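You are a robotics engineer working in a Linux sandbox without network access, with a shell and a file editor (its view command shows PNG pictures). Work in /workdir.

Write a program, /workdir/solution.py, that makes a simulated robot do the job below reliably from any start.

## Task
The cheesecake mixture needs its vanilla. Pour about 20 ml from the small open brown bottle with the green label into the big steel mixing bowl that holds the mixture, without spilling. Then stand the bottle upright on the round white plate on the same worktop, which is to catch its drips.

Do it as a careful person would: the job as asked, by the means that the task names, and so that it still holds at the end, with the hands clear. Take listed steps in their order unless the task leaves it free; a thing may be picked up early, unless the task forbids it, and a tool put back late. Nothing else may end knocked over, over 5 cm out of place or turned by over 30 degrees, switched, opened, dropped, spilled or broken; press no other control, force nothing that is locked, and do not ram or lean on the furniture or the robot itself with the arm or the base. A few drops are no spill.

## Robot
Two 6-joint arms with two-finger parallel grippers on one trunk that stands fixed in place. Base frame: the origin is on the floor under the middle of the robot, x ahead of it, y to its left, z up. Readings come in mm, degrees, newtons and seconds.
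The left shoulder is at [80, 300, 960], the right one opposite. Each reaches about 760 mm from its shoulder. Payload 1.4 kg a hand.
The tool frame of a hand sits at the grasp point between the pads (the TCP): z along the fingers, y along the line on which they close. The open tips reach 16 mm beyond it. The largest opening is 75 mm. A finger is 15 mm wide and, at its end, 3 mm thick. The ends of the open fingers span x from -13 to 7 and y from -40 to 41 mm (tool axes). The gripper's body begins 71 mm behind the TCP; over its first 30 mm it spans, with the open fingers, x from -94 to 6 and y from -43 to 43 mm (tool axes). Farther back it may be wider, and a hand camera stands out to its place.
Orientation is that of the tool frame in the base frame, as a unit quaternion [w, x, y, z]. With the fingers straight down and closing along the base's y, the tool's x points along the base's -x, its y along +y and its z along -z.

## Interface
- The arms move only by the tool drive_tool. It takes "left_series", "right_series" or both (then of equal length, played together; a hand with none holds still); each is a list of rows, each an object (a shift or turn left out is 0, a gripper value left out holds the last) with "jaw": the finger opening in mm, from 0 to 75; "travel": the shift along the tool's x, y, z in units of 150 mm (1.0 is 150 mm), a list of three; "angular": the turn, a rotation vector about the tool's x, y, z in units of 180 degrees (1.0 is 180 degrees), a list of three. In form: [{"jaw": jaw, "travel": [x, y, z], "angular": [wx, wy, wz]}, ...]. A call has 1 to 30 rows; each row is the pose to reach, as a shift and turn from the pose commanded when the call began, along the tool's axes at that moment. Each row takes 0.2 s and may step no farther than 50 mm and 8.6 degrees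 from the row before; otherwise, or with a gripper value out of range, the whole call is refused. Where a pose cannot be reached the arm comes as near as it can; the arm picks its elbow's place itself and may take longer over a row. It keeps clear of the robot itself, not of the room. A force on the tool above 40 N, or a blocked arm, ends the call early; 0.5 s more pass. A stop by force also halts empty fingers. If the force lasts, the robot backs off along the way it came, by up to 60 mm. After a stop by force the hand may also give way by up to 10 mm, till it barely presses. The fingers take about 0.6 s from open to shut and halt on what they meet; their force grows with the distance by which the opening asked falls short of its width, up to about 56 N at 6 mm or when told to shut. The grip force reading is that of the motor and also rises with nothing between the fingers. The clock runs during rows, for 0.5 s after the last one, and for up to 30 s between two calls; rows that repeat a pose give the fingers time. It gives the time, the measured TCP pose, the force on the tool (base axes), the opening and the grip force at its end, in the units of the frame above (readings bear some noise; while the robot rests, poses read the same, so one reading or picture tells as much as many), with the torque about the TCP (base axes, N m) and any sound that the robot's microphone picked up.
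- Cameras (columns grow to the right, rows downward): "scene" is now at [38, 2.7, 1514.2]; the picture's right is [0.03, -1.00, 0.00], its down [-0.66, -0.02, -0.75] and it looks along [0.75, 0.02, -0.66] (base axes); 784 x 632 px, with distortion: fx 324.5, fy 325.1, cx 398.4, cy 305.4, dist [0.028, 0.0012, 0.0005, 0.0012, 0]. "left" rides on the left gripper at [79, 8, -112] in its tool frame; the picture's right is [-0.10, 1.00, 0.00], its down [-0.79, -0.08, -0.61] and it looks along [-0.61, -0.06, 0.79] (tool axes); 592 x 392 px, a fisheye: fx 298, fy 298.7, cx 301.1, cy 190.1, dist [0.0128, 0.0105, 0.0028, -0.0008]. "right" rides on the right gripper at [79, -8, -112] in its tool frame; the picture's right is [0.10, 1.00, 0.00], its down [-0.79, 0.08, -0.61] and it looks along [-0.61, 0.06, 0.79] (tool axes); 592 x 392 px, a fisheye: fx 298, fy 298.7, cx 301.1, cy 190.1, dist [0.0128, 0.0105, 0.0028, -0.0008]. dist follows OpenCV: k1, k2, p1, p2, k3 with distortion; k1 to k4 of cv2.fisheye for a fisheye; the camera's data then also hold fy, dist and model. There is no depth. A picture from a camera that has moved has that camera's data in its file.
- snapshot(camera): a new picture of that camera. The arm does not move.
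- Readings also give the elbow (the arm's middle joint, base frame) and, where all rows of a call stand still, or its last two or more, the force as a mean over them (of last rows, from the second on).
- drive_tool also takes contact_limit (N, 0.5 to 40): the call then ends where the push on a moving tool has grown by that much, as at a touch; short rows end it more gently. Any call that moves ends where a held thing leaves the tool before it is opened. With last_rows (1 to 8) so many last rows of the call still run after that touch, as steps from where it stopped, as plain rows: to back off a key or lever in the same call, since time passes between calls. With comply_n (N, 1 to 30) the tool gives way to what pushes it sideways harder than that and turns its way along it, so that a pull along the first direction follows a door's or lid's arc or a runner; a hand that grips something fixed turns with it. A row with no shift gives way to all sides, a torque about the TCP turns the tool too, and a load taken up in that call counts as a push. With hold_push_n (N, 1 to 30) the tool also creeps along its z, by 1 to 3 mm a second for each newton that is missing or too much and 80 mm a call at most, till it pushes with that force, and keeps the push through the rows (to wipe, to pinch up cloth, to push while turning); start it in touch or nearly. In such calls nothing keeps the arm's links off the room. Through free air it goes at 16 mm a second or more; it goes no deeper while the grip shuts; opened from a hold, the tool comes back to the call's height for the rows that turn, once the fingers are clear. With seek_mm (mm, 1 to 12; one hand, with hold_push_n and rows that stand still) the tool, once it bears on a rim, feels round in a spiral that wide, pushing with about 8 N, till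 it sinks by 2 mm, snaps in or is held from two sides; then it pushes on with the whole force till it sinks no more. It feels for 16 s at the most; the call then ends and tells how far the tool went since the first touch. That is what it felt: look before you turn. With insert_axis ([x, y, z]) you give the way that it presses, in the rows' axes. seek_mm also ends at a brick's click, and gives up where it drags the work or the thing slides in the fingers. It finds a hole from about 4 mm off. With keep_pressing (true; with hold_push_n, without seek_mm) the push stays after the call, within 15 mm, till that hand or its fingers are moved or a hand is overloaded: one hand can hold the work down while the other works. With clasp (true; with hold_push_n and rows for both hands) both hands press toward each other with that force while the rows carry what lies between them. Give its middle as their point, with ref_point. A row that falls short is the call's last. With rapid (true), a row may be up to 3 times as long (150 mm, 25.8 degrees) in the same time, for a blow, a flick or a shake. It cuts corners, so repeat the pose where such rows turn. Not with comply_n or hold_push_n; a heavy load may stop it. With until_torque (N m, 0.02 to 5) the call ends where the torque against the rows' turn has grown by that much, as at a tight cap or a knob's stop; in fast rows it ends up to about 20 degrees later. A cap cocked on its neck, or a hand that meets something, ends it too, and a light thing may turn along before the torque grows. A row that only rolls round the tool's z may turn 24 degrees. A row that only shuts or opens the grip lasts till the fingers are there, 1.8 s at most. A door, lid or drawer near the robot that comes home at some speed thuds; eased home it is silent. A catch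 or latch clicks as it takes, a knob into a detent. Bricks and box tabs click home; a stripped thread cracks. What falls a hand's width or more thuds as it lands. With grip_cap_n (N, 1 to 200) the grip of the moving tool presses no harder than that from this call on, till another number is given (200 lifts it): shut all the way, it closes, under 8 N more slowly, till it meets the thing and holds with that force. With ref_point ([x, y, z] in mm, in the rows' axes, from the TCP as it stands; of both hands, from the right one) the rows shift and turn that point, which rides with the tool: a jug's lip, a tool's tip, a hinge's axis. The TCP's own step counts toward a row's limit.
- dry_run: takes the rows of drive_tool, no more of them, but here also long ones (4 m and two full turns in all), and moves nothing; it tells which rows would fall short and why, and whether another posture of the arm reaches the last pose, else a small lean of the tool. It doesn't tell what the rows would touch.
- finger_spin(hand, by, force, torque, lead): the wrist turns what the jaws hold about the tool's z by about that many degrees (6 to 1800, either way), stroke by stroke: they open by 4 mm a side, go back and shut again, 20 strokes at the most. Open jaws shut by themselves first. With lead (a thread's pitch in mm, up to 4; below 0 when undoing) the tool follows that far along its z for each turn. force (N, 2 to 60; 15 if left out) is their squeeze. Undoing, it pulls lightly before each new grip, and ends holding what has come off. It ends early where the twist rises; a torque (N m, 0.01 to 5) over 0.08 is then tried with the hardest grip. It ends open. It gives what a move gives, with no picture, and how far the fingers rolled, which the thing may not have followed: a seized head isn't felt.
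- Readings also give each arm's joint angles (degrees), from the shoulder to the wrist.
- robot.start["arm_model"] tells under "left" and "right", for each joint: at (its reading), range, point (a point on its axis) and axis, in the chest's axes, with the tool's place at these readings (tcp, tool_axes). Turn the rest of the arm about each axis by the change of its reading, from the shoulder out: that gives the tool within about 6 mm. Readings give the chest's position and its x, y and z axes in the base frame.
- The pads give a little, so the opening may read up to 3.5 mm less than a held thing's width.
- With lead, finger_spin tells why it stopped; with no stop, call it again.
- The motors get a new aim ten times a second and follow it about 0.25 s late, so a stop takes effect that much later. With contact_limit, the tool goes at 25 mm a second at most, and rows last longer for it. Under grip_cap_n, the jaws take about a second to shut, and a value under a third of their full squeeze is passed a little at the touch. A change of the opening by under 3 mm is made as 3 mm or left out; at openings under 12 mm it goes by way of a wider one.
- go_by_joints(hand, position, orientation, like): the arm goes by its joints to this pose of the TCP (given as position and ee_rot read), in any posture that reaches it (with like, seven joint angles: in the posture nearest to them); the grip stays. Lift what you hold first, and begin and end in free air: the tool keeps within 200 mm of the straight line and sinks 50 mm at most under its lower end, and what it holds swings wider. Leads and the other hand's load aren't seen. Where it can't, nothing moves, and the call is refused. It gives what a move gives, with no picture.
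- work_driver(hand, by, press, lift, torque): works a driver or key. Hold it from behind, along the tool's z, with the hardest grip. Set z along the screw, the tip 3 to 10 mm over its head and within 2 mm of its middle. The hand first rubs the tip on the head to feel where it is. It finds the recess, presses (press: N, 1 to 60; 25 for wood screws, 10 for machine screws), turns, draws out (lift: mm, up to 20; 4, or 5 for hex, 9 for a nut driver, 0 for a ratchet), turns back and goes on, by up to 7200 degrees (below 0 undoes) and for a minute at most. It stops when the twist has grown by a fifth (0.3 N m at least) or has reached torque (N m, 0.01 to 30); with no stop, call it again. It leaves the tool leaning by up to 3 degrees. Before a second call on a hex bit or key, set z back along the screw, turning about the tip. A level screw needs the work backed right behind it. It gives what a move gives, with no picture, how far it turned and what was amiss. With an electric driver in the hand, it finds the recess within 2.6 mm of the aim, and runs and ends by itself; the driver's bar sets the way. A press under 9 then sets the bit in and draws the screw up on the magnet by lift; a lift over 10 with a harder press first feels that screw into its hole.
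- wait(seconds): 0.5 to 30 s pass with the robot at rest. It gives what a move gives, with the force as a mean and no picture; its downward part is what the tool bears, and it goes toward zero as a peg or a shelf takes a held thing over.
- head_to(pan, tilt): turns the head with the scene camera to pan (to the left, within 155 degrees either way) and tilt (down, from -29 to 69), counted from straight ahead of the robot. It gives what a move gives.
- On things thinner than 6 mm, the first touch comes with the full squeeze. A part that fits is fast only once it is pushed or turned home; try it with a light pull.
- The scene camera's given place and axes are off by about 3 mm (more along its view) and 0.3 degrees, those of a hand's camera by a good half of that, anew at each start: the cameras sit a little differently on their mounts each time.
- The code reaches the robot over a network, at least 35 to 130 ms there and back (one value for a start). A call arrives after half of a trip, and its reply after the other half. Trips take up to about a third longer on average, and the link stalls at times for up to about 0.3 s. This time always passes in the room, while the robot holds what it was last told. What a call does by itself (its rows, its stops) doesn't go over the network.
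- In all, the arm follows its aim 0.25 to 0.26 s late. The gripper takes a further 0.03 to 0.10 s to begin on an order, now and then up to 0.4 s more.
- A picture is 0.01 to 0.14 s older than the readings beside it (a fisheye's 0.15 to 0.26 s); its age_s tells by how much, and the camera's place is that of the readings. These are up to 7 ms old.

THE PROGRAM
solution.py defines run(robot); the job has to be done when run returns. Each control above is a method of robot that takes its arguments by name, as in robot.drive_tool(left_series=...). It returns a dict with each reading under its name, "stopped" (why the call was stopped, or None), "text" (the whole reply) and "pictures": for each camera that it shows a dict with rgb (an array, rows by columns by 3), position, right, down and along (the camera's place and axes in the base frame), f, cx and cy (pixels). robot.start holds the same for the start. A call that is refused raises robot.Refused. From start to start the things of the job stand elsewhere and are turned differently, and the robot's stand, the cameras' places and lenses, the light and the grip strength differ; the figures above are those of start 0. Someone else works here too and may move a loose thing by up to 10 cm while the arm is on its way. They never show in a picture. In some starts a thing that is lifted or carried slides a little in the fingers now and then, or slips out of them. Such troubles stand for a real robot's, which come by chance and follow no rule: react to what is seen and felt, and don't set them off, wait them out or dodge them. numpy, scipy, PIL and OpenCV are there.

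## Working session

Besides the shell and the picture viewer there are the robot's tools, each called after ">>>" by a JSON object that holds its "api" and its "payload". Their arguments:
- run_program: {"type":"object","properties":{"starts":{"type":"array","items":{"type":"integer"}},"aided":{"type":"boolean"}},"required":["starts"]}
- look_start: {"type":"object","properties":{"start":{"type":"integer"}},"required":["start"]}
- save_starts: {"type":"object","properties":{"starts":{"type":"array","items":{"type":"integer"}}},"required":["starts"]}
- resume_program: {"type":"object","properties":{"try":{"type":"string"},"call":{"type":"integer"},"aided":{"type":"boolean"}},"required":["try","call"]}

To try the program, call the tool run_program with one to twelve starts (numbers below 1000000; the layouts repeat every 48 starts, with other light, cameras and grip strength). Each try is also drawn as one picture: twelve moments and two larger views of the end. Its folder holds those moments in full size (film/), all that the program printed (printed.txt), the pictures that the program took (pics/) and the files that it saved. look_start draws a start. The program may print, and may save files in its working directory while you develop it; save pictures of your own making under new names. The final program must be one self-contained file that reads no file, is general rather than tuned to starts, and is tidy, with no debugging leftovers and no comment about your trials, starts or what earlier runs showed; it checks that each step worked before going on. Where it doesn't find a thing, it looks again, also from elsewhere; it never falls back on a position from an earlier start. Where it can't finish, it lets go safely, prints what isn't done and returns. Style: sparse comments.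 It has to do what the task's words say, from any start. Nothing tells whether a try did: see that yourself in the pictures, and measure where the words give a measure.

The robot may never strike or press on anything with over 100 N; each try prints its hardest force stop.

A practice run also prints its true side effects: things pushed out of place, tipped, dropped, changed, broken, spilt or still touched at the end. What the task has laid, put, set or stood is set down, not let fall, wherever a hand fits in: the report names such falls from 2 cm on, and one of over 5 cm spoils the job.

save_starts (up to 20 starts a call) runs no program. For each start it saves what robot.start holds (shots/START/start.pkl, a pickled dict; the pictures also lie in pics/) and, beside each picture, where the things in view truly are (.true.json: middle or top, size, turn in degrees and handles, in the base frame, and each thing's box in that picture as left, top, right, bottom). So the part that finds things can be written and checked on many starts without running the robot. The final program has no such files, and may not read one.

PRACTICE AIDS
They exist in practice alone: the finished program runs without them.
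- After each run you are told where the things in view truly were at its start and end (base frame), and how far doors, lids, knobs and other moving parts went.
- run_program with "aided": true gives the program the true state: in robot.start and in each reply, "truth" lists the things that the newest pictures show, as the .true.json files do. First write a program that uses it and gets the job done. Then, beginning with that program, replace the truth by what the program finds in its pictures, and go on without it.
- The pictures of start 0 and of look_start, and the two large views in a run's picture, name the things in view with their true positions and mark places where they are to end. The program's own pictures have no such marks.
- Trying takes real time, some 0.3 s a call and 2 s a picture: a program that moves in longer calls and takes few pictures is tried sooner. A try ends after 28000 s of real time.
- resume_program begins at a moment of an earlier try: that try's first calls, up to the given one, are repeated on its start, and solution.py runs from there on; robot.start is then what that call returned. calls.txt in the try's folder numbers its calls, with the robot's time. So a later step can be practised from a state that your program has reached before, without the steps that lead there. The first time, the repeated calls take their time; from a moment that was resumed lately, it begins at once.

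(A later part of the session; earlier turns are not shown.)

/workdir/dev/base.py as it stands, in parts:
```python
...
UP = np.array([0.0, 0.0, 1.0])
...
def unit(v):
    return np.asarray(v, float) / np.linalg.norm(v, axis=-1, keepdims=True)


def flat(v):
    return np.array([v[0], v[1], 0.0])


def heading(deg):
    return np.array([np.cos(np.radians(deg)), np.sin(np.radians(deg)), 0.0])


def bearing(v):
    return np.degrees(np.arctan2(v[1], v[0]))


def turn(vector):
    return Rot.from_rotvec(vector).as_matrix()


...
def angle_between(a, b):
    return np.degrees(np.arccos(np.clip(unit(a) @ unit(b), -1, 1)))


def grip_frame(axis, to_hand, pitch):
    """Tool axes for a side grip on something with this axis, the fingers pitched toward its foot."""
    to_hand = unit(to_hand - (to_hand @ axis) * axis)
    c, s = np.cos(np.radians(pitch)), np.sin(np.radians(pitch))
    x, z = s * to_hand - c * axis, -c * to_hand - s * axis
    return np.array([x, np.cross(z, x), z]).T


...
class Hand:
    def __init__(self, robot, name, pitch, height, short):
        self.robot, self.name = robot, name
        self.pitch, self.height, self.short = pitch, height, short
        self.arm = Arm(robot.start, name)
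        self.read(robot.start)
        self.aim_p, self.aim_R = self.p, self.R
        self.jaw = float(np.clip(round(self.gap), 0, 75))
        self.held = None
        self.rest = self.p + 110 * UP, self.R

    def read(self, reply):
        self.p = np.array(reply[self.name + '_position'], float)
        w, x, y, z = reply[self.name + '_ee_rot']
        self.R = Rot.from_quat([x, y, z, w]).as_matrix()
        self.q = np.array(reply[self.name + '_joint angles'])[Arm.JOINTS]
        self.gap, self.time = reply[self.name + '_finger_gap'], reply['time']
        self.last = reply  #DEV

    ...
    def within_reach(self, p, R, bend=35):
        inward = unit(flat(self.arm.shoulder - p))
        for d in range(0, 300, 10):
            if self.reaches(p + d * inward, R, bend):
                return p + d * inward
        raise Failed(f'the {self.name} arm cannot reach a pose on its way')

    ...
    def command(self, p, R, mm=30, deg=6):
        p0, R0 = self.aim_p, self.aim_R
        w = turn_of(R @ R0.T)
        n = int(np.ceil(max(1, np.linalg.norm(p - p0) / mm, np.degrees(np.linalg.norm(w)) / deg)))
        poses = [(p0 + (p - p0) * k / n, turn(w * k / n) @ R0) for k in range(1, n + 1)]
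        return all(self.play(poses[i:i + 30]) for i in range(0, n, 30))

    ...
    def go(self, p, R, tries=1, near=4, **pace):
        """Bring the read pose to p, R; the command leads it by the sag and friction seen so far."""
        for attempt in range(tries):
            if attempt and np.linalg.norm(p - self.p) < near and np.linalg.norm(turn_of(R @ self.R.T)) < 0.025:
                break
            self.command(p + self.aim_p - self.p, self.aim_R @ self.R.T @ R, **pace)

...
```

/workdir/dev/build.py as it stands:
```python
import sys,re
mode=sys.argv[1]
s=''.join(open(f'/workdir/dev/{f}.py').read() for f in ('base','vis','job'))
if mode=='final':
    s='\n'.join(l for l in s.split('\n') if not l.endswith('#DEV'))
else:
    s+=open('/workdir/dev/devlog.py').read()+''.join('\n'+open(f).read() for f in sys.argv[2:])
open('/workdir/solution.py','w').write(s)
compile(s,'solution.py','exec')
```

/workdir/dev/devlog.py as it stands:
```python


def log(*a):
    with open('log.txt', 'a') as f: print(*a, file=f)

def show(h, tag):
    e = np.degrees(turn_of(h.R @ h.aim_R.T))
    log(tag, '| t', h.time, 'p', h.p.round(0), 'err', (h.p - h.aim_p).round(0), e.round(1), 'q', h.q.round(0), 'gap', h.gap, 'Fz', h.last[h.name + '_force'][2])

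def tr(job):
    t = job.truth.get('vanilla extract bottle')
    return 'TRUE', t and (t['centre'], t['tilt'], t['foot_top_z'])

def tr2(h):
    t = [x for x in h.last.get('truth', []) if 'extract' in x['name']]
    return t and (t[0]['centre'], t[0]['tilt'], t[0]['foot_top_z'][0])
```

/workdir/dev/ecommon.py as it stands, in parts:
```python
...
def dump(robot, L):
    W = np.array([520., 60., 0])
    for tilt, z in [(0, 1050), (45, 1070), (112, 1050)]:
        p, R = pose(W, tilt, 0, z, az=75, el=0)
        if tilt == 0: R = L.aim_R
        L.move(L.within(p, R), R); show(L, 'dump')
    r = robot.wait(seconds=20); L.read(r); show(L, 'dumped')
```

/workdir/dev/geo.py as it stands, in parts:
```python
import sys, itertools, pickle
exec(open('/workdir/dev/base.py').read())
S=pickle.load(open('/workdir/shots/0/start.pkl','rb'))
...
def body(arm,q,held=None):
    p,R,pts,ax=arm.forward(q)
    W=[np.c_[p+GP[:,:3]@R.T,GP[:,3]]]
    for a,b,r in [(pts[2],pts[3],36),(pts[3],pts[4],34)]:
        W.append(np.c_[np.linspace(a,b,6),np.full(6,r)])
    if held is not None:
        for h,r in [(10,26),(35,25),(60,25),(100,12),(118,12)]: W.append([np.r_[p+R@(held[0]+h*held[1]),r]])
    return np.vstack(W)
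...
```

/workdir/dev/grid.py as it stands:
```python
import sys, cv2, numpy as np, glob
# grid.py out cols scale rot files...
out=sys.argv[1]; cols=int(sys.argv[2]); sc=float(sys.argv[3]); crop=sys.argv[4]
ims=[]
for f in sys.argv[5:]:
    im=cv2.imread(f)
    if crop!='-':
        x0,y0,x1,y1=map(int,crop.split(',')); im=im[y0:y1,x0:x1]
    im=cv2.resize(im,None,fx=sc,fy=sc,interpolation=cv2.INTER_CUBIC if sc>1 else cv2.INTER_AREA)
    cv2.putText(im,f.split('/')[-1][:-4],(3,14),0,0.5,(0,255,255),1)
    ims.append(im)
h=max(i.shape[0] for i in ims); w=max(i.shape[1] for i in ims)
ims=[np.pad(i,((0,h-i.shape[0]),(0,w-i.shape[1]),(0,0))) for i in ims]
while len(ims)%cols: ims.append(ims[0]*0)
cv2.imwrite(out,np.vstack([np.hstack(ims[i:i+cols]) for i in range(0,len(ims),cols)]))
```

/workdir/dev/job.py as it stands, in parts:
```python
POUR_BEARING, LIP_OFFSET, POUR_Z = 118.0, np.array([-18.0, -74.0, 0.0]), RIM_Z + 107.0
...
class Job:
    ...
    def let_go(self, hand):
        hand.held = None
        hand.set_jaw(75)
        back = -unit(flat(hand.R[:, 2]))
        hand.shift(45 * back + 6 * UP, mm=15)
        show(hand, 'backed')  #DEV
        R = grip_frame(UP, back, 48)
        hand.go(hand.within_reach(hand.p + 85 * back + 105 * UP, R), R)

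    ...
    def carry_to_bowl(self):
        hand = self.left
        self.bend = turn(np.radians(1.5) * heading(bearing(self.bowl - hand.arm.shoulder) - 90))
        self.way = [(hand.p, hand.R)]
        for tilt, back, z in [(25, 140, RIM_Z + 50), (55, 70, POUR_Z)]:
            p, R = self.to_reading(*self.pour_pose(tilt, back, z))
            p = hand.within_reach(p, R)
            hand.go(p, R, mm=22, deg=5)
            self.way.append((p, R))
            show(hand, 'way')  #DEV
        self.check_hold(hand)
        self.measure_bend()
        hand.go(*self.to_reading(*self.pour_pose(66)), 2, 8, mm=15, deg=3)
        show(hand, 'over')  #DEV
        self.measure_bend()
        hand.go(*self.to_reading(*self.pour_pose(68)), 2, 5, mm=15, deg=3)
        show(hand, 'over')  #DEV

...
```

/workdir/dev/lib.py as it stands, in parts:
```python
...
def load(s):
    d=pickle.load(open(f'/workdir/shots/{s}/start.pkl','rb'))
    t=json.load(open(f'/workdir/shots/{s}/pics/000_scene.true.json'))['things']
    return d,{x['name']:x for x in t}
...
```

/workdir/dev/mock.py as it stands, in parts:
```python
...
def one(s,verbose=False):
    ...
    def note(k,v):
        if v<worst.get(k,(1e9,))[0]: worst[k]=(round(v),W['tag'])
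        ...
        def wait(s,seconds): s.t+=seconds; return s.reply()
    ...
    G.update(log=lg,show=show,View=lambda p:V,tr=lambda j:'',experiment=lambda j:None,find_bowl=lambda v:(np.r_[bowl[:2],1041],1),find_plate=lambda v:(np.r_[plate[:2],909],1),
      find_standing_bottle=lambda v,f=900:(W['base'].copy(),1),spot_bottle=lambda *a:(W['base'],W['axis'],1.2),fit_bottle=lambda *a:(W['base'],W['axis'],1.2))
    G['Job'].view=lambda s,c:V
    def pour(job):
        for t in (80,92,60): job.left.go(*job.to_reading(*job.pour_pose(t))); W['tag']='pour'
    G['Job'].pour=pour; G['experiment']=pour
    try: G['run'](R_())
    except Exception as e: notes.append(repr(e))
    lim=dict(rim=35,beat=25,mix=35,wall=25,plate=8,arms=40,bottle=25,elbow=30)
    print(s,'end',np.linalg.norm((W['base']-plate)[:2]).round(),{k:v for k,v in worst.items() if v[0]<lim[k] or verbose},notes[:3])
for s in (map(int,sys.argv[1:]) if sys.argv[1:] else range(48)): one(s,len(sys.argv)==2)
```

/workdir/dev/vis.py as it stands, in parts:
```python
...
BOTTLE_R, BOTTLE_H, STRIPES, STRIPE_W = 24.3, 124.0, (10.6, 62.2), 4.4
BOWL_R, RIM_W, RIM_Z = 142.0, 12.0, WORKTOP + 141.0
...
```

```bash
cd /workdir && python3 - <<'E'
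s=open('/workdir/dev/base.py').read()
s=s.replace("        self.rest = self.p + 110 * UP, self.R\n","        ahead = unit([1, -np.sign(self.arm.shoulder[1]) * 0.15, 0])\n        self.rest = flat(self.arm.shoulder) + 245 * ahead + 990 * UP, grip_frame(UP, -ahead, 66)\n")
open('/workdir/dev/base.py','w').write(s)
s=open('/workdir/dev/job.py').read()
s=s.replace("""        self.way = [(hand.p, hand.R)]
""","""        away = flat(hand.p - self.bowl)
        self.way = [(hand.p + max(0, BOWL_R + 100 - np.linalg.norm(away)) * unit(away) + 15 * UP, hand.R)]
        hand.go(*self.way[0], mm=22)
""")
open('/workdir/dev/job.py','w').write(s)
s=open('/workdir/dev/mock.py').read()
s=s.replace("                O=body(","""                E=np.array([(-400,230),(-339,130),(-230,24),(-167,-102),(-250,-373),(173,-721),(900,0),(0,900)],np.float32)+np.float32(bowl[:2])
                lowp=[b for b in B0 if b[2]-b[3]<905]
                for b in lowp: note('top',-cv2.pointPolygonTest(E.reshape(-1,1,2),(float(b[0]),float(b[1])),True)-b[3])
                O=body(""").replace("lim=dict(rim=35","lim=dict(top=20,rim=35")
s=s.replace("    print(s,'end',np.linalg.norm((W['base']-plate)[:2]).round(),{k:v for k,v in worst.items() if v[0]<lim[k] or verbose},notes[:3])","    bad={k:v for k,v in worst.items() if v[0]<lim[k] or verbose}; e=np.linalg.norm((W['base']-plate)[:2]).round()\n    if bad or notes or e>25: print(s,'end',e,bad,notes[:3])")
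open('/workdir/dev/mock.py','w').write(s)
E
python3 dev/build.py dev && python3 dev/mock.py; python3 dev/mock.py 31
```

```text
3 end 0.0 {'mix': (-4, 'start'), 'top': (-80, 'l:down')} []
5 end 0.0 {'mix': (-4, 'start')} []
8 end 0.0 {'mix': (-4, 'start'), 'top': (12, 'l:down')} []
9 end 0.0 {'top': (-1, 'l:down')} []
10 end 0.0 {'top': (8, 'l:down')} []
24 end 0.0 {'mix': (-5, 'start')} []
25 end 0.0 {'mix': (-4, 'start')} []
31 end 0.0 {'rim': (21, 'l:shut')} []
32 end 0.0 {'top': (19, 'l:down')} []
41 end 0.0 {'mix': (-4, 'start')} []
43 end 0.0 {'top': (-60, 'l:down')} []
locate bowl None [ 685.  266. 1041.] 1
locate bottle None [552. 126. 900.] 1
ODD ['']
ODD ['']
take 0 seen [0. 0. 0.] [0. 0.] 1.20 [ 418.  113. 1069.] [ 35.   7.  82.  56. 116.  32.]
ODD ['']
take 1 seen [0. 0. 0.] [0. 0.] 1.20 [ 453.  116. 1004.] [ 36.   2. 114.  12. 125.  24.]
ODD ['']
take 2 seen [0. 0. 0.] [0. 0.] 1.20 [492. 120. 974.] [ 33.   9. 122. -14. 126.  16.]
ODD ['']
take 3 seen [0. 0. 0.] [0. 0.] 1.20 [545. 126. 964.] [ 28.  18. 113. -16. 121.  14.]
miss [-0.2 -0.3 -0. ] 0.0
ODD ['']
shut 0 [545. 126. 964.] [ 28.  18. 113. -16. 121.  14.]
hold 1.2 h 63.8 pitch 21.0 lip [-58.7  -0.3 -15. ] read [552. 126. 962.] 
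ODD ['']
lift [ 553.  126. 1014.] [ 28.  15. 104.  -5. 121.  13.]
ODD ['']
lift [ 545.  126. 1019.] [ 28.  14. 105.  -4. 121.  14.]
hold 1.2 h 64.0 pitch 21.0 lip [-58.6  -0.1 -15. ] read [ 552.  126. 1017.] 
locate bowl None [ 685.  266. 1041.] 1
ODD ['']
ODD ['']
way [ 651.   75. 1109.] [ 30.  45.  40.  30. 135.  46.]
ODD ['']
way [ 692.   90. 1166.] [ 23.  43.  42.  18. 123.  64.]
hold 1.2 h 64.4 pitch 21.0 lip [-58.1   0.  -14.7] read [ 700.   92. 1165.] 
bend 1.2 seen-read [0. 0. 0.] centre [ 700.   92. 1165.] tilt 55.8 read 55.8 
ODD ['']
over [ 687.  140. 1148.] [ 17.  31.  69.  -1. 116.  72.]
bend 1.2 seen-read [ 0.1  0.3 -0.1] centre [ 694.  142. 1147.] tilt 66.0 read 66.0 
ODD ['']
over [ 686.  140. 1148.] [ 17.  31.  70.  -3. 115.  73.]
ODD ['']
ODD ['']
ODD ['']
ODD ['']
back [ 693.   90. 1165.] [ 23.  43.  42.  18. 123.  64.]
ODD ['']
back [ 651.   75. 1109.] [ 30.  45.  40.  30. 135.  46.]
ODD ['']
back [ 514.   95. 1033.] [ 35.  11. 105.   1. 127.  17.]
ODD ['']
hover [ 545.  125. 1010.] [ 29.  14. 106.  -6. 122.  14.]
hold 1.2 h 64.1 pitch 21.0 lip [-58.5  -0.3 -14.8] read [ 552.  126. 1008.] 
ODD ['']
ODD ['']
down 23.0 [] [545. 125. 987.] [ 29.  16. 110. -11. 122.  14.]
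ODD ['']
down 18.0 [] [545. 125. 982.] [ 29.  16. 111. -12. 122.  14.]
ODD ['']
down 13.0 [] [545. 125. 977.] [ 29.  17. 111. -13. 122.  14.]
ODD ['']
down 8.0 [] [545. 125. 972.] [ 29.  17. 112. -14. 122.  14.]
ODD ['']
down 3.0 [] [545. 125. 967.] [ 29.  18. 112. -15. 122.  14.]
ODD ['']
down -0.0 [] [545. 125. 964.] [ 29.  18. 113. -16. 122.  14.]
ODD ['']
down -0.0 [] [545. 125. 964.] [ 29.  18. 113. -16. 122.  14.]
ODD ['']
down -0.0 [] [545. 125. 964.] [ 29.  18. 113. -16. 122.  14.]
ODD ['']
ODD ['']
backed [500. 121. 958.] [ 33.  12. 123. -18. 125.  16.]
ODD ['']
ODD ['']
ODD ['']
locate bottle None [552. 126. 900.] 1
ODD ['']
take 0 seen [0. 0. 0.] [-0.  0.] 1.20 [ 459.   28. 1065.] [38. 30. 54. 54. 84. -6.]
ODD ['']
take 1 seen [0. 0. 0.] [-0.  0.] 1.20 [ 483.   53. 1000.] [38. 22. 92.  6. 83. -4.]
ODD ['']
take 2 seen [0. 0. 0.] [-0.  0.] 1.20 [511.  82. 970.] [39. 30. 90. -4. 83. -3.]
ODD ['']
take 3 seen [0. 0. 0.] [-0.  0.] 1.20 [550. 124. 960.] [39. 44. 70.  2. 84. -3.]
miss [-0.1 -0.   0.1] 0.0
ODD ['']
shut 0 [550. 124. 960.] [39. 44. 70.  2. 84. -3.]
hold 1.2 h 59.9 pitch 26.0 lip [-59.   -0.  -25.3] read [552. 126. 962.] 
ODD ['']
lift [ 555.  129. 1010.] [40. 45. 56. 15. 84. -3.]
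ODD ['']
lift [ 550.  124. 1015.] [39. 43. 59. 14. 84. -3.]
hold 1.2 h 60.0 pitch 26.0 lip [-58.8   0.  -25.4] read [ 552.  126. 1017.] 
locate plate None [ 692. -227.  909.] 1
ODD ['']
hover [ 689. -228. 1014.] [ 7. 38. 67. 10. 90. -0.]
hold 1.2 h 60.1 pitch 26.0 lip [-58.9   0.2 -25.1] read [ 692. -227. 1016.] 
locate plate None [ 692. -227.  909.] 1
ODD ['']
ODD ['']
down 23.1 [] [ 689. -227.  992.] [ 7. 39. 71.  6. 90. -0.]
ODD ['']
down 18.1 [] [ 689. -227.  987.] [ 7. 39. 72.  5. 90. -0.]
ODD ['']
down 13.1 [] [ 689. -227.  982.] [ 7. 39. 73.  4. 90. -0.]
ODD ['']
down 8.1 [] [ 689. -227.  977.] [ 7. 39. 74.  3. 90. -0.]
ODD ['']
down 3.1 [] [ 689. -227.  972.] [ 7. 40. 75.  2. 90. -0.]
ODD ['']
down 0.1 [] [ 689. -227.  969.] [ 7. 40. 75.  1. 90. -0.]
ODD ['']
down 0.1 [] [ 689. -227.  969.] [ 7. 40. 75.  1. 90. -0.]
ODD ['']
down 0.1 [] [ 689. -227.  969.] [ 7. 40. 75.  1. 90. -0.]
ODD ['']
ODD ['']
backed [ 644. -233.  963.] [ 7. 30. 92. -6. 90. -0.]
ODD ['']
ODD ['']
locate bottle None [ 692. -227.  909.] 1
31 end 0.0 {'rim': (21, 'l:shut'), 'beat': (28, 'pour'), 'mix': (36, 'start'), 'elbow': (40, 'l:lift'), 'wall': (29, 'l:shut'), 'top': (71, 'start'), 'arms': (135, 'r:take 1'), 'bottle': (59, 'r:backed'), 'plate': (25, 'r:down')} []
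```

```bash
cd /workdir && cat > dev/x1.py <<'E'
def experiment(job):
    import pickle
    hand = job.left; d = heading(POUR_BEARING + 90); data = []
    lip = job.bowl + LIP_OFFSET
    look = heading(bearing(lip - job.right.arm.shoulder) + 14); R = grip_frame(UP, -look, 36)
    job.right.go(*job.right.rest)
    job.right.go(job.right.within_reach(flat(lip) - 235 * look + (RIM_Z + 35) * UP, R), R, 2, 8)
    def shot(cams):
        for c in cams:
            r = job.robot.snapshot(camera=c)
            t = [x for x in r.get('truth', []) if 'extract' in x['name']]
            data.append(dict(cam=c, pic=r['pictures'][c], truth=t, time=hand.time, p=hand.p, R=hand.R, held=hand.held, keys={k: v for k, v in r.items() if k not in ('pictures', 'truth')}))
    def tilt(step):
        lip = hand.aim_p + hand.aim_R @ (hand.held[0] + BOTTLE_H * hand.held[1])
        Q = turn(d * np.radians(step))
        hand.command(lip + Q @ (hand.aim_p - lip), Q @ hand.aim_R, deg=2 if step > 0 else 8)
        show(hand, f'tilt {angle_between(hand.R @ hand.held[1], UP):.2f} {tr2(hand)}')
    shot(['right', 'left'])
    tilt(77 - angle_between(hand.R @ hand.held[1], UP))
    for k in range(10):
        tilt(1); shot(['left', 'left', 'right'])
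        hand.read(job.robot.wait(seconds=0.5)); shot(['left', 'left'])
    for k in range(6):
        hand.read(job.robot.wait(seconds=0.8)); shot(['left', 'left'])
    shot(['right'])
    tilt(-20); shot(['left'])
    pickle.dump(data, open('data.pkl', 'wb'))
    job.right.go(*job.right.rest)
E
sed -i 's/hand.shift(45 \* back + 6 \* UP, mm=15)/hand.shift(45 * back + 14 * UP, mm=15)/' dev/job.py; python3 dev/build.py dev dev/x1.py
```

```text
(no output)
```

>>> {"api": "run_program", "payload": {"starts": [8,0], "aided": true}}

```text
start 8: the program crashed; ended at 130 s after 185 calls; force stops 0; side effects: vanilla bottle is still touched; picture: runs/009_start8/film.png
truly, at the start (base frame, mm): vanilla extract bottle middle [540.0, -59.0, 962.0], turned -81.0 degrees; steel mixing bowl middle [649.0, 231.0, 973.0], turned -45.0 degrees; side plate middle [638.0, -232.0, 910.0], turned 125.0 degrees; mixer speed switch middle [368.0, 355.0, 1014.0], slid to -0.0 (shut 0.0, open 21.0); hand mixer middle [428.0, 326.0, 1002.0], turned -26.0 degrees; beater middle [528.0, 258.0, 1057.0], turned 64.0 degrees; beater middle [543.0, 291.0, 1057.0], turned 64.0 degrees; front left ring key middle [643.0, 127.0, 903.0], slid to -0.0 (shut 0.0, open 2.0); back left ring key middle [661.0, 108.0, 903.0], slid to -0.0 (shut 0.0, open 2.0); right pan cupboard door middle [391.0, 286.0, 509.0], turned to 0.0 degrees (shut 0.0, open 92.0); top baking drawer middle [764.0, -205.0, 756.0], slid to 0.0 (shut 0.0, open 380.0); bamboo chopping board middle [607.0, 507.0, 911.0], turned -47.0 degrees; front right ring key middle [680.0, 90.0, 903.0], slid to -0.0 (shut 0.0, open 2.0); dessert glass middle [378.0, 653.0, 941.0], turned -45.0 degrees; black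 bottle cap middle [785.0, -148.0, 908.0], turned -45.0 degrees; strawberry middle [582.0, 554.0, 941.0], turned -25.0 degrees
truly, at the end (base frame, mm): vanilla extract bottle middle [546.0, -51.0, 1015.0], turned -88.0 degrees; steel mixing bowl middle [649.0, 231.0, 973.0], turned -45.0 degrees; side plate middle [638.0, -232.0, 910.0], turned 125.0 degrees; hand mixer middle [428.0, 326.0, 1002.0], turned -26.0 degrees; front right ring key middle [680.0, 90.0, 903.0], slid to -0.0 (shut 0.0, open 2.0); back right ring key middle [698.0, 71.0, 903.0], slid to -0.0 (shut 0.0, open 2.0); back left ring key middle [661.0, 108.0, 903.0], slid to -0.0 (shut 0.0, open 2.0); hob minus key middle [724.0, 45.0, 903.0], slid to -0.0 (shut 0.0, open 2.0); front left ring key middle [643.0, 127.0, 903.0], slid to -0.0 (shut 0.0, open 2.0); hob plus key middle [744.0, 25.0, 903.0], slid to -0.0 (shut 0.0, open 2.0); hob power key middle [770.0, -1.0, 903.0], slid to -0.0 (shut 0.0, open 2.0); beater middle [528.0, 258.0, 1057.0], turned 64.0 degrees; beater middle [543.0, 291.0, 1057.0], turned 64.0 degrees; black bottle cap middle [785.0, -148.0, 908.0], turned -45.0 degrees; mixer cord middle [846.0, 116.0, 909.0]; top baking drawer middle [764.0, -205.0, 756.0], slid to 0.0 (shut 0.0, open 380.0)
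truly, parts that move: mixer speed switch slides from 0 (shut) to 21 (open) mm: -0 at the start, -0 to -0 on the way, -0 at the end; front left ring key slides from 0 (shut) to 2 (open) mm: -0 at the start, -0 to -0 on the way, -0 at the end; back left ring key slides from 0 (shut) to 2 (open) mm: -0 at the start, -0 to -0 on the way, -0 at the end; right pan cupboard door turns from 0 (shut) to 92 (open) degrees: 0 at the start, 0 to 0 on the way, 0 at the end; top baking drawer slides from 0 (shut) to 380 (open) mm: 0 at the start, 0 to 0 on the way, 0 at the end; front right ring key slides from 0 (shut) to 2 (open) mm: -0 at the start, -0 to -0 on the way, -0 at the end; back right ring key slides from 0 (shut) to 2 (open) mm: -0 at the start, -0 to -0 on the way, -0 at the end; hob minus key slides from 0 (shut) to 2 (open) mm: -0 at the start, -0 to -0 on the way, -0 at the end
Traceback (most recent call last):
  File "solution.py", line 590, in run
    Job(robot).run()
    ~~~~~~~~~~~~~~^^
  File "solution.py", line 582, in run
    plate = self.locate(find_plate, 0.3, 'plate')
  File "solution.py", line 404, in locate
    raise Failed(f'the {name} was not found')
<run_path>.Failed: the plate was not found

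start 0: the program crashed; ended at 76 s after 125 calls; force stops 0; side effects: none; picture: runs/009_start0/film.png
truly, at the start (base frame, mm): vanilla extract bottle middle [580.0, 79.0, 962.0], turned -72.0 degrees; steel mixing bowl middle [720.0, 302.0, 973.0], turned -45.0 degrees; side plate middle [716.0, -163.0, 910.0], turned -70.0 degrees; mixer speed switch middle [438.0, 425.0, 1014.0], slid to -0.0 (shut 0.0, open 21.0); hand mixer middle [498.0, 397.0, 1002.0], turned -26.0 degrees; beater eject button middle [444.0, 423.0, 1062.0], slid to -0.0 (shut 0.0, open 5.0); beater middle [599.0, 329.0, 1057.0], turned 64.0 degrees; beater middle [614.0, 361.0, 1057.0], turned 64.0 degrees; right pan cupboard door middle [462.0, 357.0, 509.0], turned to 0.0 degrees (shut 0.0, open 92.0); front left ring key middle [713.0, 197.0, 903.0], slid to -0.0 (shut 0.0, open 2.0); back left ring key middle [732.0, 179.0, 903.0], slid to -0.0 (shut 0.0, open 2.0)
truly, at the end (base frame, mm): vanilla extract bottle middle [608.0, 83.0, 962.0], turned -110.0 degrees; steel mixing bowl middle [720.0, 302.0, 973.0], turned -45.0 degrees; side plate middle [716.0, -163.0, 910.0], turned -70.0 degrees; back right ring key middle [769.0, 142.0, 903.0], slid to -0.0 (shut 0.0, open 2.0); beater middle [599.0, 329.0, 1057.0], turned 64.0 degrees; beater middle [614.0, 361.0, 1057.0], turned 64.0 degrees; hand mixer middle [498.0, 397.0, 1002.0], turned -26.0 degrees; black bottle cap middle [856.0, -78.0, 908.0], turned -45.0 degrees; mixer cord middle [916.0, 187.0, 909.0]; beater eject button middle [444.0, 423.0, 1062.0], slid to -0.0 (shut 0.0, open 5.0); mixer speed switch middle [438.0, 425.0, 1014.0], slid to -0.0 (shut 0.0, open 21.0); top baking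 drawer middle [835.0, -134.0, 756.0], slid to 0.0 (shut 0.0, open 380.0)
truly, parts that move: mixer speed switch slides from 0 (shut) to 21 (open) mm: -0 at the start, -0 to -0 on the way, -0 at the end; beater eject button slides from 0 (shut) to 5 (open) mm: -0 at the start, -0 to -0 on the way, -0 at the end; right pan cupboard door turns from 0 (shut) to 92 (open) degrees: 0 at the start, 0 to 0 on the way, 0 at the end; front left ring key slides from 0 (shut) to 2 (open) mm: -0 at the start, -0 to -0 on the way, -0 at the end; back left ring key slides from 0 (shut) to 2 (open) mm: -0 at the start, -0 to -0 on the way, -0 at the end; front right ring key slides from 0 (shut) to 2 (open) mm: -0 at the start, -0 to -0 on the way, -0 at the end; back right ring key slides from 0 (shut) to 2 (open) mm: -0 at the start, -0 to -0 on the way, -0 at the end; hob minus key slides from 0 (shut) to 2 (open) mm: -0 at the start, -0 to -0 on the way, -0 at the end
Traceback (most recent call last):
  File "solution.py", line 590, in run
    Job(robot).run()
    ~~~~~~~~~~~~~~^^
  File "solution.py", line 577, in run
    self.carry_back()
    ~~~~~~~~~~~~~~~^^
  File "solution.py", line 543, in carry_back
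    self.left.go(p, R, mm=22, deg=5)
    ~~~~~~~~~~~~^^^^^^^^^^^^^^^^^^^^
  File "solution.py", line 163, in go
    self.command(p + self.aim_p - self.p, self.aim_R @ self.R.T @ R, **pace)
    ~~~~~~~~~~~~^^^^^^^^^^^^^^^^^^^^^^^^^^^^^^^^^^^^^^^^^^^^^^^^^^^^^^^^^^^^
  File "solution.py", line 153, in command
    return all(self.play(poses[i:i + 30]) for i in range(0, n, 30))
  File "solution.py", line 153, in <genexpr>
    return all(self.play(poses[i:i + 30]) for i in range(0, n, 30))
               ~~~~~~~~~^^^^^^^^^^^^^^^^^
  File "solution.py", line 143, in play
    raise Slipped
<run_path>.Slipped
```

```bash
cd /workdir && cat > dev/lg.sh <<'E'
#!/bin/bash
# compact log view
sed -E "s/np\.float64//g; s/\[ +/[/g; s/ +/ /g; s/\.0([],) ])/\1/g; s/\. / /g; s/\.\]/]/g; s/ Fz.*//; s/'TRUE', //" "$@"
E
chmod +x dev/lg.sh; dev/lg.sh runs/009_start8/log.txt | cut -c1-190; echo; dev/lg.sh runs/009_start0/log.txt | cut -c1-190 | grep -v '^take [012]'
```

```text
locate bowl None [649 230 1041] 0.94
locate bottle None [542 -61 900] 0.68
take 0 seen [-9.8 -8.9 9.1] [-0.7 3.5] 1.06 | t 4.8 p [432 24 1071] err [-1 3 -0] [-0.1 0.3 0.7] q [37 16 73 49 90 0] gap 75
take 1 seen [6.2 -0.9 -1.4] [-0.3 2 ] 1.27 | t 6.6 p [454 -7 1010] err [2 1 -3] [0.7 0.2 0.3] q [38 9 108 0 90 2] gap 75
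take 2 seen [1.6 6.2 -1.7] [1.4 0.1] 1.31 | t 8.3 p [488 -32 992] err [-0 1 7] [-0.3 -0.3 -0.3] q [38 17 111 -19 90 2] gap 75
take 3 seen [1.3 4.4 0.1] [0.9 0.7] 1.39 | t 10.2 p [533 -62 968] err [-3 -1 5] [-0.8 -0 -0.1] q [37 30 94 -12 90 2] gap 75
take 3 seen [0.4 1 0.3] [0.9 0.5] 1.40 | t 11.2 p [539 -56 970] err [-1 -2 4] [-0.5 0 0.4] q [36 30 94 -13 90 1] gap 75
miss [-0.8 0.2 -2.5] -0.0
shut 50.8 | t 13.1 p [539 -56 970] err [-1 -2 4] [-0.3 -0.1 0.2] q [36 30 94 -13 90 1] gap 47.4
hold 1.34 h 63.3 pitch 21.3 lip [-57.9 0.3 -18.6] read [542 -58 968] (([541, -58, 962], 0, [900, 1024]))
lift | t 14.9 p [541 -56 992] err [-5 2 -23] [1.8 2.7 0.1] q [36 30 86 -1 90 0] gap 47.4
lift | t 16.1 p [540 -56 1017] err [-5 3 -31] [2.5 3.8 -0.1] q [36 28 85 -0 90 1] gap 47.4
hold 1.28 h 63.1 pitch 21.9 lip [-57.7 -0.4 -19.9] read [543 -58 1016] (([541, -58, 1007], 2, [944, 1070]))
locate bowl None [648 230 1041] 0.93
way | t 21.1 p [630 37 1129] err [-3 -3 -11] [1.2 2 -1.2] q [34 47 31 37 137 49] gap 47.1
way | t 22.9 p [681 51 1154] err [-1 -0 -23] [2.5 3.7 -0.3] q [28 47 35 23 128 66] gap 47.1
hold 1.25 h 64.1 pitch 25.7 lip [-53 -0.7 -28.2] read [680 48 1153] (([678, 44, 1147], 54, [1082, 1211]))
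bend 0.43 seen-read [1.8 -1.9 -9.5] centre [680 47 1140] tilt 62.2 read 54.3 (([678, 44, 1147], 54, [1082, 1211]))
over | t 25.9 p [654 109 1163] err [4 -1 -33] [2.3 4.3 0.1] q [21 26 74 -0 115 73] gap 47.1
bend 0.75 seen-read [0.3 -3.2 -4.6] centre [652 103 1157] tilt 69.4 read 67.1 (([653, 103, 1156], 67, [1099, 1212]))
over | t 27 p [653 108 1166] err [4 -2 -31] [2.5 4.3 -0.1] q [21 25 75 -2 114 74] gap 47.1
tilt 76.61 ([655, 100, 1166], 77, 1117) | t 33.2 p [656 106 1173] err [6 -3 -33] [2.8 4.6 -0 ] q [21 25 78 -8 114 80] gap 47.1
tilt 77.90 ([656, 99, 1167], 78, 1120) | t 33.9 p [656 105 1174] err [5 -3 -32] [2.4 4.7 0 ] q [21 25 78 -9 114 81] gap 47.1
tilt 78.76 ([656, 99, 1168], 79, 1122) | t 36.1 p [656 106 1175] err [6 -2 -32] [2.7 4.5 0 ] q [21 25 79 -10 114 81] gap 47.1
tilt 79.86 ([656, 99, 1169], 80, 1124) | t 38.3 p [656 106 1177] err [6 -2 -32] [2.5 4.6 0 ] q [20 25 79 -10 114 82] gap 47.1
tilt 80.97 ([656, 99, 1170], 81, 1126) | t 40.4 p [656 104 1178] err [5 -4 -32] [2.5 4.3 0 ] q [21 25 80 -12 114 83] gap 47.1
tilt 81.94 ([656, 99, 1172], 82, 1129) | t 42.6 p [656 105 1179] err [6 -2 -31] [2.5 4.4 -0 ] q [21 25 80 -12 114 83] gap 47.1
tilt 82.64 ([657, 99, 1174], 83, 1131) | t 44.7 p [656 105 1181] err [6 -3 -31] [2.7 4.6 -0 ] q [21 25 80 -13 114 84] gap 47.1
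tilt 83.92 ([657, 99, 1176], 84, 1134) | t 46.9 p [656 105 1182] err [6 -3 -30] [2.5 4.4 0 ] q [21 25 80 -13 114 85] gap 47.1
tilt 84.87 ([657, 99, 1177], 85, 1137) | t 49 p [656 105 1184] err [6 -3 -30] [2.5 4.5 -0.1] q [21 25 80 -14 114 86] gap 47.1
tilt 85.95 ([657, 99, 1180], 86, 1141) | t 51.2 p [657 106 1187] err [6 -2 -28] [2.5 4.4 -0.2] q [21 25 80 -15 114 86] gap 47.1
tilt 87.03 ([657, 99, 1181], 87, 1143) | t 53.4 p [656 105 1188] err [6 -3 -28] [2.6 4 -0.2] q [21 25 81 -16 114 87] gap 47.1
tilt 68.22 ([651, 103, 1162], 68, 1106) | t 64.9 p [652 109 1168] err [3 -2 -27] [1.4 3.7 -0.1] q [21 25 75 -1 114 73] gap 47.1
back | t 69 p [677 51 1176] err [1 1 -15] [1 2.5 -0.3] q [28 45 37 20 126 66] gap 47.1
back | t 71 p [628 41 1112] err [-1 0 -12] [0.9 1.9 -0.6] q [34 44 40 33 138 49] gap 47.1
back | t 74.3 p [541 -53 1024] err [0 3 -20] [1.4 2.5 0.4] q [36 28 83 3 90 1] gap 47.1
hover | t 75.1 p [540 -57 1024] err [-4 5 -12] [1 1.8 0.9] q [36 29 80 6 90 1] gap 47.1
hold 1.23 h 64.8 pitch 25 lip [-53.3 -0.3 -25.6] read [540 -57 1021] (([539, -55, 1014], 1, [952, 1076]))
down 22.5 ([540, -58, 985], 1, 922) | t 78.1 p [542 -60 994] err [-4 2 -6] [1.2 2.1 0.5] q [36 31 84 0 89 0] gap 47.1
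down 17.6 ([540, -58, 979], 1, 917) | t 78.9 p [543 -59 989] err [-4 3 -6] [1.2 2.1 0.5] q [36 31 85 -1 89 0] gap 47.1
down 11.8 ([540, -58, 973], 1, 911) | t 79.7 p [542 -60 983] err [-4 2 -7] [1.2 2.1 0.5] q [36 32 86 -2 89 0] gap 47.1
down 6.6 ([540, -58, 969], 1, 907) | t 80.5 p [543 -59 978] err [-4 3 -7] [1.2 2.1 0.5] q [36 32 87 -3 89 0] gap 47.1
down 1.8 ([540, -58, 964], 1, 901) | t 81.2 p [543 -59 973] err [-4 3 -7] [1.3 2.1 0.5] q [36 32 87 -4 89 0] gap 47.1
down 0 ([541, -59, 962], 0, 900) | t 82 p [543 -60 971] err [-3 2 -4] [0.8 1.6 0.3] q [36 32 88 -5 89 0] gap 47.1
down -0.4 ([542, -60, 962], 1, 900) | t 82.8 p [544 -61 971] err [-2 1 1] [0.3 0.9 0.3] q [36 32 88 -7 89 0] gap 47.1
down 0.1 ([543, -61, 962], 2, 900) | t 83.5 p [546 -62 971] err [-0 0 6] [-0.2 0.2 0.4] q [36 32 89 -8 89 0] gap 47.1
down 0.1 ([544, -62, 963], 2, 899) | t 84.3 p [547 -62 971] err [1 -0 11] [-0.6 -0.3 0.4] q [36 33 90 -10 89 0] gap 47.1
backed | t 87 p [512 -36 968] err [1 -2 -6] [0.1 0.9 0.1] q [36 24 102 -12 88 0] gap 75
locate bottle None [548 -65 900] 0.74
take 0 seen [2.7 10.1 4 ] [-1.4 -0.2] 1.19 | t 94.1 p [420 -128 1062] err [-4 -2 -2] [-0.1 0.5 -0.5] q [26 1 91 46 90 1] gap 75
take 1 seen [4.5 -3.2 2.8] [-3.6 0.3] 1.37 | t 95.8 p [462 -97 1011] err [1 0 5] [0.5 -0.2 -0.3] q [27 -1 119 -0 91 0] gap 75
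take 2 seen [-0.8 0.1 -3.9] [-2.5 -0.6] 1.38 | t 97.5 p [494 -84 976] err [-1 0 4] [0.3 -0.2 0 ] q [27 8 122 -17 92 -1] gap 75
take 3 seen [-1.4 -5.3 1.2] [-0.3 1.2] 1.48 | t 99.4 p [547 -60 962] err [-2 -0 3] [-0.3 -0.9 0.1] q [27 20 109 -17 91 -1] gap 75
take 3 seen [-1.4 -1.1 -1.4] [-0.2 1.6] 1.45 | t 100.5 p [550 -63 964] err [-1 1 3] [-0 -0.5 0.2] q [26 21 105 -9 91 -0] gap 75
miss [1.6 -0.3 -2.3] 0.1
shut 51 | t 102.2 p [550 -63 964] err [-1 0 3] [-0.1 -0.4 0.1] q [26 21 105 -9 91 -0] gap 47.1
hold 1.32 h 60.6 pitch 28.5 lip [-56.2 1.8 -29.5] read [551 -62 966] (([546, -63, 962], 0, [900, 1024]))
ODD ['stopped in row 5 (right hand): the held thing left the tool; the commanded pose is now the measured one']
slipped | t 104.1 p [558 -59 1002] err [0 0 0] [0 0 0] q [26 21 95 2 90 -1] gap 21.7
backed | t 107 p [520 -77 1014] err [3 1 -1] [0.1 0 0.1] q [26 12 104 2 90 -1] gap 74.7
locate bottle None [548 -57 900] 0.75
take 0 seen [1.9 10.4 4.3] [-0.7 -0.8] 1.18 | t 113.1 p [422 -121 1063] err [-3 -4 -2] [0.1 0.4 -0.4] q [26 2 91 45 90 0] gap 74.7
take 1 seen [4.8 -3.1 1.4] [-2.4 0.7] 1.33 | t 114.8 p [464 -90 1010] err [1 -1 4] [-0 -0 -0.2] q [28 0 118 1 91 1] gap 74.7
take 2 seen [-1.7 -1.4 -2 ] [-0.7 0.8] 1.34 | t 116.5 p [497 -75 978] err [0 -0 6] [0.6 -0.3 0.2] q [28 9 120 -15 91 -1] gap 74.7
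take 3 seen [-0.4 -4.4 -0.2] [-0.6 1.6] 1.46 | t 118.4 p [547 -51 960] err [-2 0 3] [0.4 -0.5 0.2] q [28 22 106 -12 92 -1] gap 74.7
miss [-3.2 -4.4 0.1] 0.6
shut 51.2 | t 120.3 p [549 -51 961] err [-1 0 3] [0.3 -0.7 0.1] q [28 22 105 -12 92 -1] gap 47.7
hold 1.34 h 57.1 pitch 26.2 lip [-60 0.8 -29.4] read [549 -50 966] (([545, -52, 962], 0, [900, 1024]))
lift | t 122.1 p [551 -51 986] err [-5 -3 -22] [-1.4 2.6 0.1] q [28 22 96 1 92 -1] gap 47.7
lift | t 123.3 p [550 -50 1015] err [-4 -2 -23] [-1.7 3.3 -0 ] q [28 19 96 1 92 -1] gap 47.7
hold 1.36 h 57.3 pitch 26.4 lip [-59.7 0.9 -29.7] read [549 -50 1020] (([546, -51, 1014], 1, [952, 1076]))
locate plate None [550 -310 909] 0.24
locate plate (0, 42) [552 -309 909] 0.23
locate plate (15, 48) [565 -328 909] 0.24
locate plate (-15, 48) [562 -291 909] 0.24
locate plate (0, 32) [533 -303 909] 0.21

locate bowl None [728 311 1041] 0.83
locate bottle None [585 84 900] 0.78
take 3 seen [0.2 0.9 -1.1] [0.9 5.8] 1.30 | t 9.7 p [572 78 986] err [-3 -0 0] [0.3 0.2 -0.3] q [23 21 107 -18 88 5] gap 74.9
take 3 seen [-0.1 0.6 2 ] [0.2 5.9] 1.35 | t 10.9 p [578 80 984] err [-2 -0 3] [0.2 -0.3 0 ] q [22 22 105 -18 88 5] gap 74.9
miss [0.7 0.1 -2.4] -0.1
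shut 55.9 | t 12.8 p [578 79 984] err [-1 -1 4] [-0 -0.4 -0.1] q [22 22 105 -18 88 5] gap 47.5
hold 1.27 h 68.9 pitch 21 lip [-52.2 2 -17.5] read [581 79 978] (([580, 80, 962], 0, [900, 1024]))
lift | t 14.7 p [582 79 1008] err [-5 2 -22] [1.4 3.1 -0.2] q [22 22 97 -6 88 5] gap 47.5
lift | t 15.8 p [581 79 1036] err [-2 1 -26] [1.6 3.5 -0.1] q [22 19 96 -6 88 5] gap 47.5
hold 1.24 h 68.6 pitch 21.7 lip [-52.3 2.4 -18.3] read [584 78 1030] (([583, 79, 1012], 1, [950, 1074]))
locate bowl None [729 311 1041] 0.69
way | t 20.3 p [675 121 1136] err [-3 1 -2] [0.6 0.9 -0.8] q [24 46 33 32 129 42] gap 47.5
way | t 22.2 p [713 141 1140] err [1 -2 -28] [2 3.8 -0.2] q [17 44 42 19 118 62] gap 47.5
hold 1.16 h 71.1 pitch 19.7 lip [-50.6 -0.2 -15.7] read [718 136 1134] (([716, 129, 1113], 45, [1045, 1181]))
bend 0.65 seen-read [3.5 -4 -20.7] centre [724 130 1117] tilt 40.8 read 51.3 (([716, 129, 1113], 45, [1045, 1181]))
over | t 24.6 p [730 193 1159] err [5 -2 -35] [1.9 4.7 0.2] q [11 40 54 4 111 71] gap 47.2
bend 1.05 seen-read [3.5 -5.7 -18 ] centre [740 181 1138] tilt 64.2 read 66.3 (([737, 177, 1134], 61, [1074, 1195]))
over | t 25.8 p [727 197 1167] err [5 -2 -33] [1.9 4.5 -0.1] q [10 38 57 0 110 73] gap 47.2
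tilt 77.01 ([739, 178, 1149], 71, 1097) | t 32.3 p [729 196 1173] err [6 -2 -34] [1.7 4.8 -0.1] q [10 38 60 -4 109 79] gap 47.2
tilt 78.05 ([739, 178, 1152], 72, 1100) | t 33.1 p [730 196 1175] err [6 -2 -33] [1.7 4.7 -0.1] q [10 38 60 -5 110 80] gap 47.2
tilt 79.02 ([740, 178, 1153], 73, 1102) | t 35.4 p [730 196 1176] err [7 -2 -32] [1.8 4.5 -0.1] q [10 38 60 -5 110 81] gap 47.2
tilt 80.02 ([740, 178, 1155], 74, 1105) | t 37.7 p [730 196 1178] err [6 -2 -32] [1.9 4.4 -0.1] q [10 38 61 -6 109 82] gap 47.2
tilt 81.23 ([740, 177, 1157], 76, 1108) | t 40 p [730 196 1180] err [6 -2 -31] [1.7 4.3 -0.1] q [10 38 61 -7 109 83] gap 47.2
tilt 81.93 ([740, 177, 1158], 76, 1110) | t 42.3 p [730 196 1180] err [6 -2 -31] [1.9 4.6 -0.2] q [10 38 61 -7 109 83] gap 47.2
tilt 83.26 ([741, 177, 1159], 78, 1112) | t 44.6 p [730 196 1182] err [7 -2 -31] [1.7 4.3 -0.2] q [10 38 61 -8 109 84] gap 47.2
tilt 84.11 ([741, 178, 1160], 78, 1114) | t 47 p [730 195 1182] err [7 -2 -31] [1.8 4.3 0 ] q [10 38 62 -9 110 85] gap 47.2
tilt 84.86 ([742, 178, 1159], 79, 1113) | t 49.3 p [730 196 1182] err [7 -2 -33] [2 4.5 -0.1] q [10 38 62 -9 110 86] gap 47.2
tilt 85.97 ([742, 178, 1161], 80, 1116) | t 51.6 p [730 196 1183] err [7 -2 -32] [1.8 4.6 -0.1] q [10 38 62 -10 110 87] gap 47.2
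tilt 87.12 ([742, 178, 1164], 81, 1120) | t 53.9 p [730 196 1186] err [7 -1 -31] [1.8 4.4 -0.1] q [10 38 62 -10 110 88] gap 47.2
tilt 68.52 ([732, 183, 1151], 63, 1092) | t 66.2 p [724 200 1175] err [2 -0 -23] [0.9 3.2 -0 ] q [10 37 57 1 109 72] gap 47.2
back | t 70.8 p [706 146 1174] err [-1 1 -15] [1 2.3 -0.2] q [17 41 43 17 116 61] gap 47.2
back | t 72.8 p [676 122 1114] err [-1 2 -12] [0.5 2.2 -0.5] q [23 46 37 31 129 42] gap 47.2
ODD ['stopped in row 10 (left hand): the held thing left the tool; the commanded pose is now the measured one']
```

```bash
cd /workdir && cat > dev/pk.py <<'E'
import pickle,sys,numpy as np,cv2
# pk.py data.pkl cam crop scale cols first last
D=[d for d in pickle.load(open(sys.argv[1],'rb')) if d['cam']==sys.argv[2]]
x0,y0,x1,y1=map(int,sys.argv[3].split(',')); sc=float(sys.argv[4]); cols=int(sys.argv[5]); ims=[]
for i,d in list(enumerate(D))[int(sys.argv[6]):int(sys.argv[7])]:
    im=cv2.resize(d['pic']['rgb'][y0:y1,x0:x1,::-1].copy(),None,fx=sc,fy=sc,interpolation=cv2.INTER_CUBIC)
    t=np.degrees(np.arccos((d['R']@d['held'][1])[2]))
    cv2.putText(im,f"{i} {t:.1f} t{d['time']}",(3,14),0,0.45,(0,255,255),1); ims.append(im)
while len(ims)%cols: ims.append(ims[0]*0)
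cv2.imwrite('/tmp/a.png',np.vstack([np.hstack(ims[i:i+cols]) for i in range(0,len(ims),cols)]))
E
python3 dev/pk.py runs/009_start8/data.pkl left 0,0,592,392 1.3 2 37 39; cp /tmp/a.png /tmp/b.png; python3 dev/pk.py runs/009_start8/data.pkl left 280,235,380,315 2 8 15 55
```

```text
(no output)
```

View /tmp/b.png

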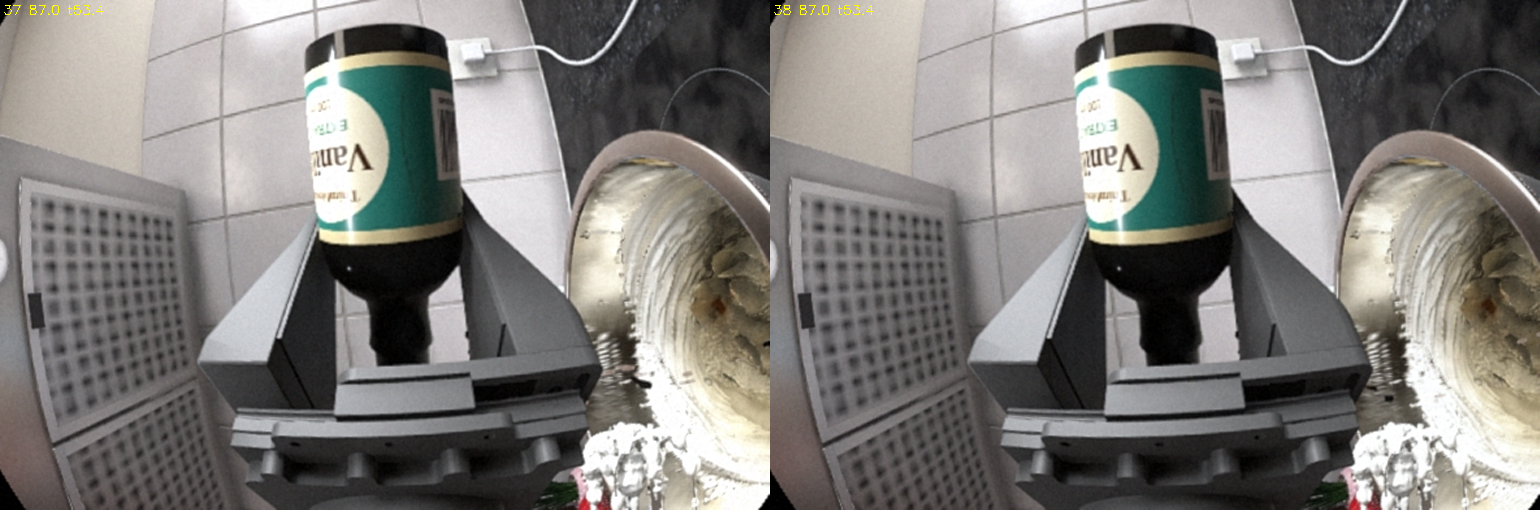

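View /tmp/a.png

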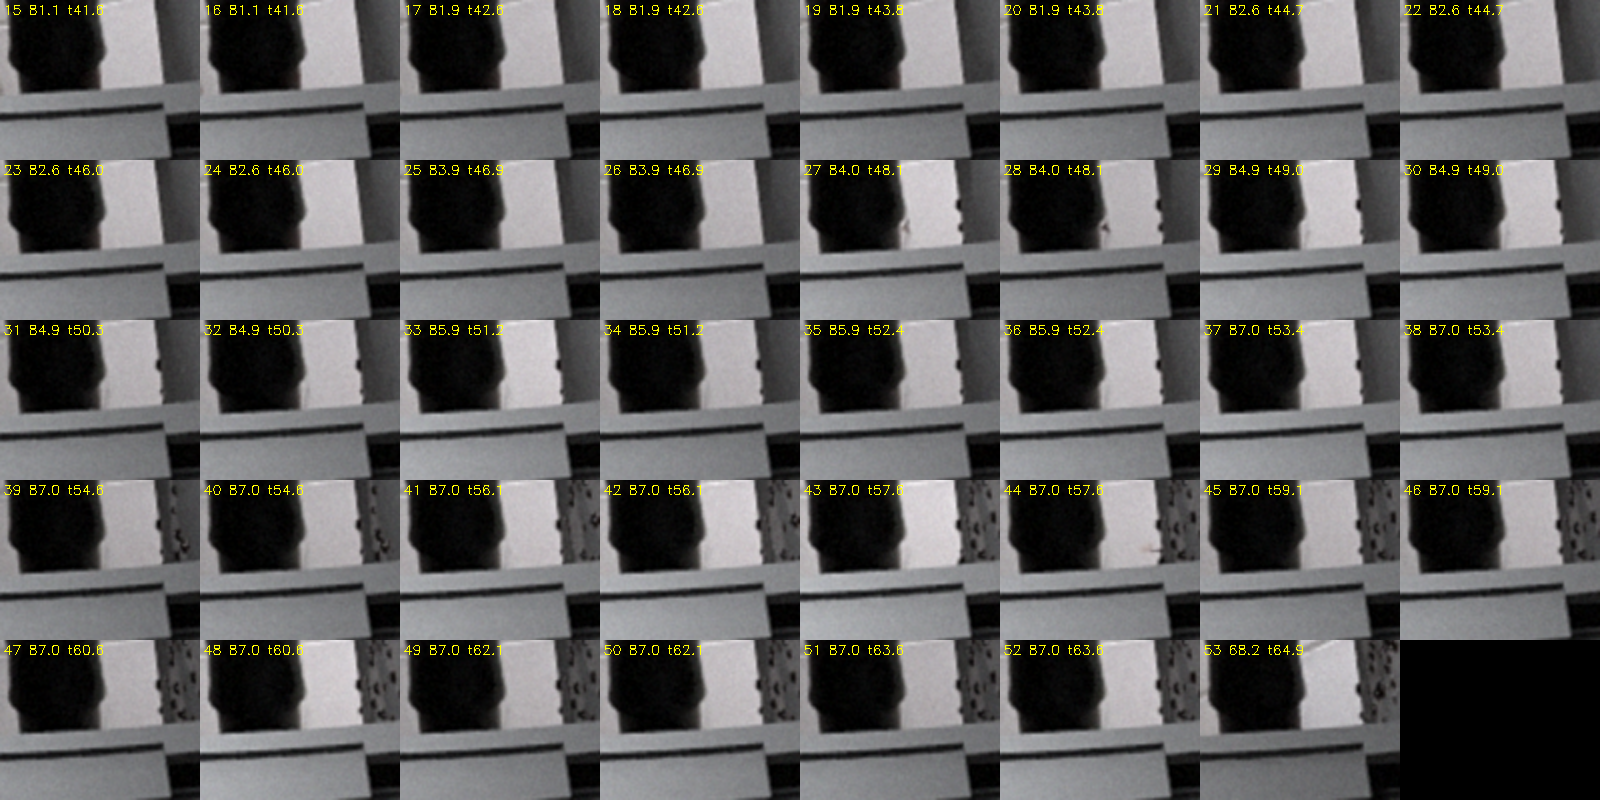

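```bash
cd /workdir && ls runs/009_start0/film; tail -4 runs/009_start0/calls.txt | cut -c1-300; python3 dev/pk.py runs/009_start8/data.pkl right 230,140,370,300 2.6 4 4 12; cp /tmp/a.png /tmp/b.png; P=runs/009_start0; python3 dev/grid.py /tmp/a.png 3 2 200,90,460,260 $(ls $P/film/* | tail -6)
```

```text
00_0s.png
01_6s.png
02_16s.png
03_22s.png
04_22s.png
05_31s.png
06_37s.png
07_48s.png
08_54s.png
09_60s.png
10_73s.png
11_76s.png
122 69.7 s drive_tool
123 70.8 s drive_tool
124 72.8 s drive_tool
125 75.8 s drive_tool
```

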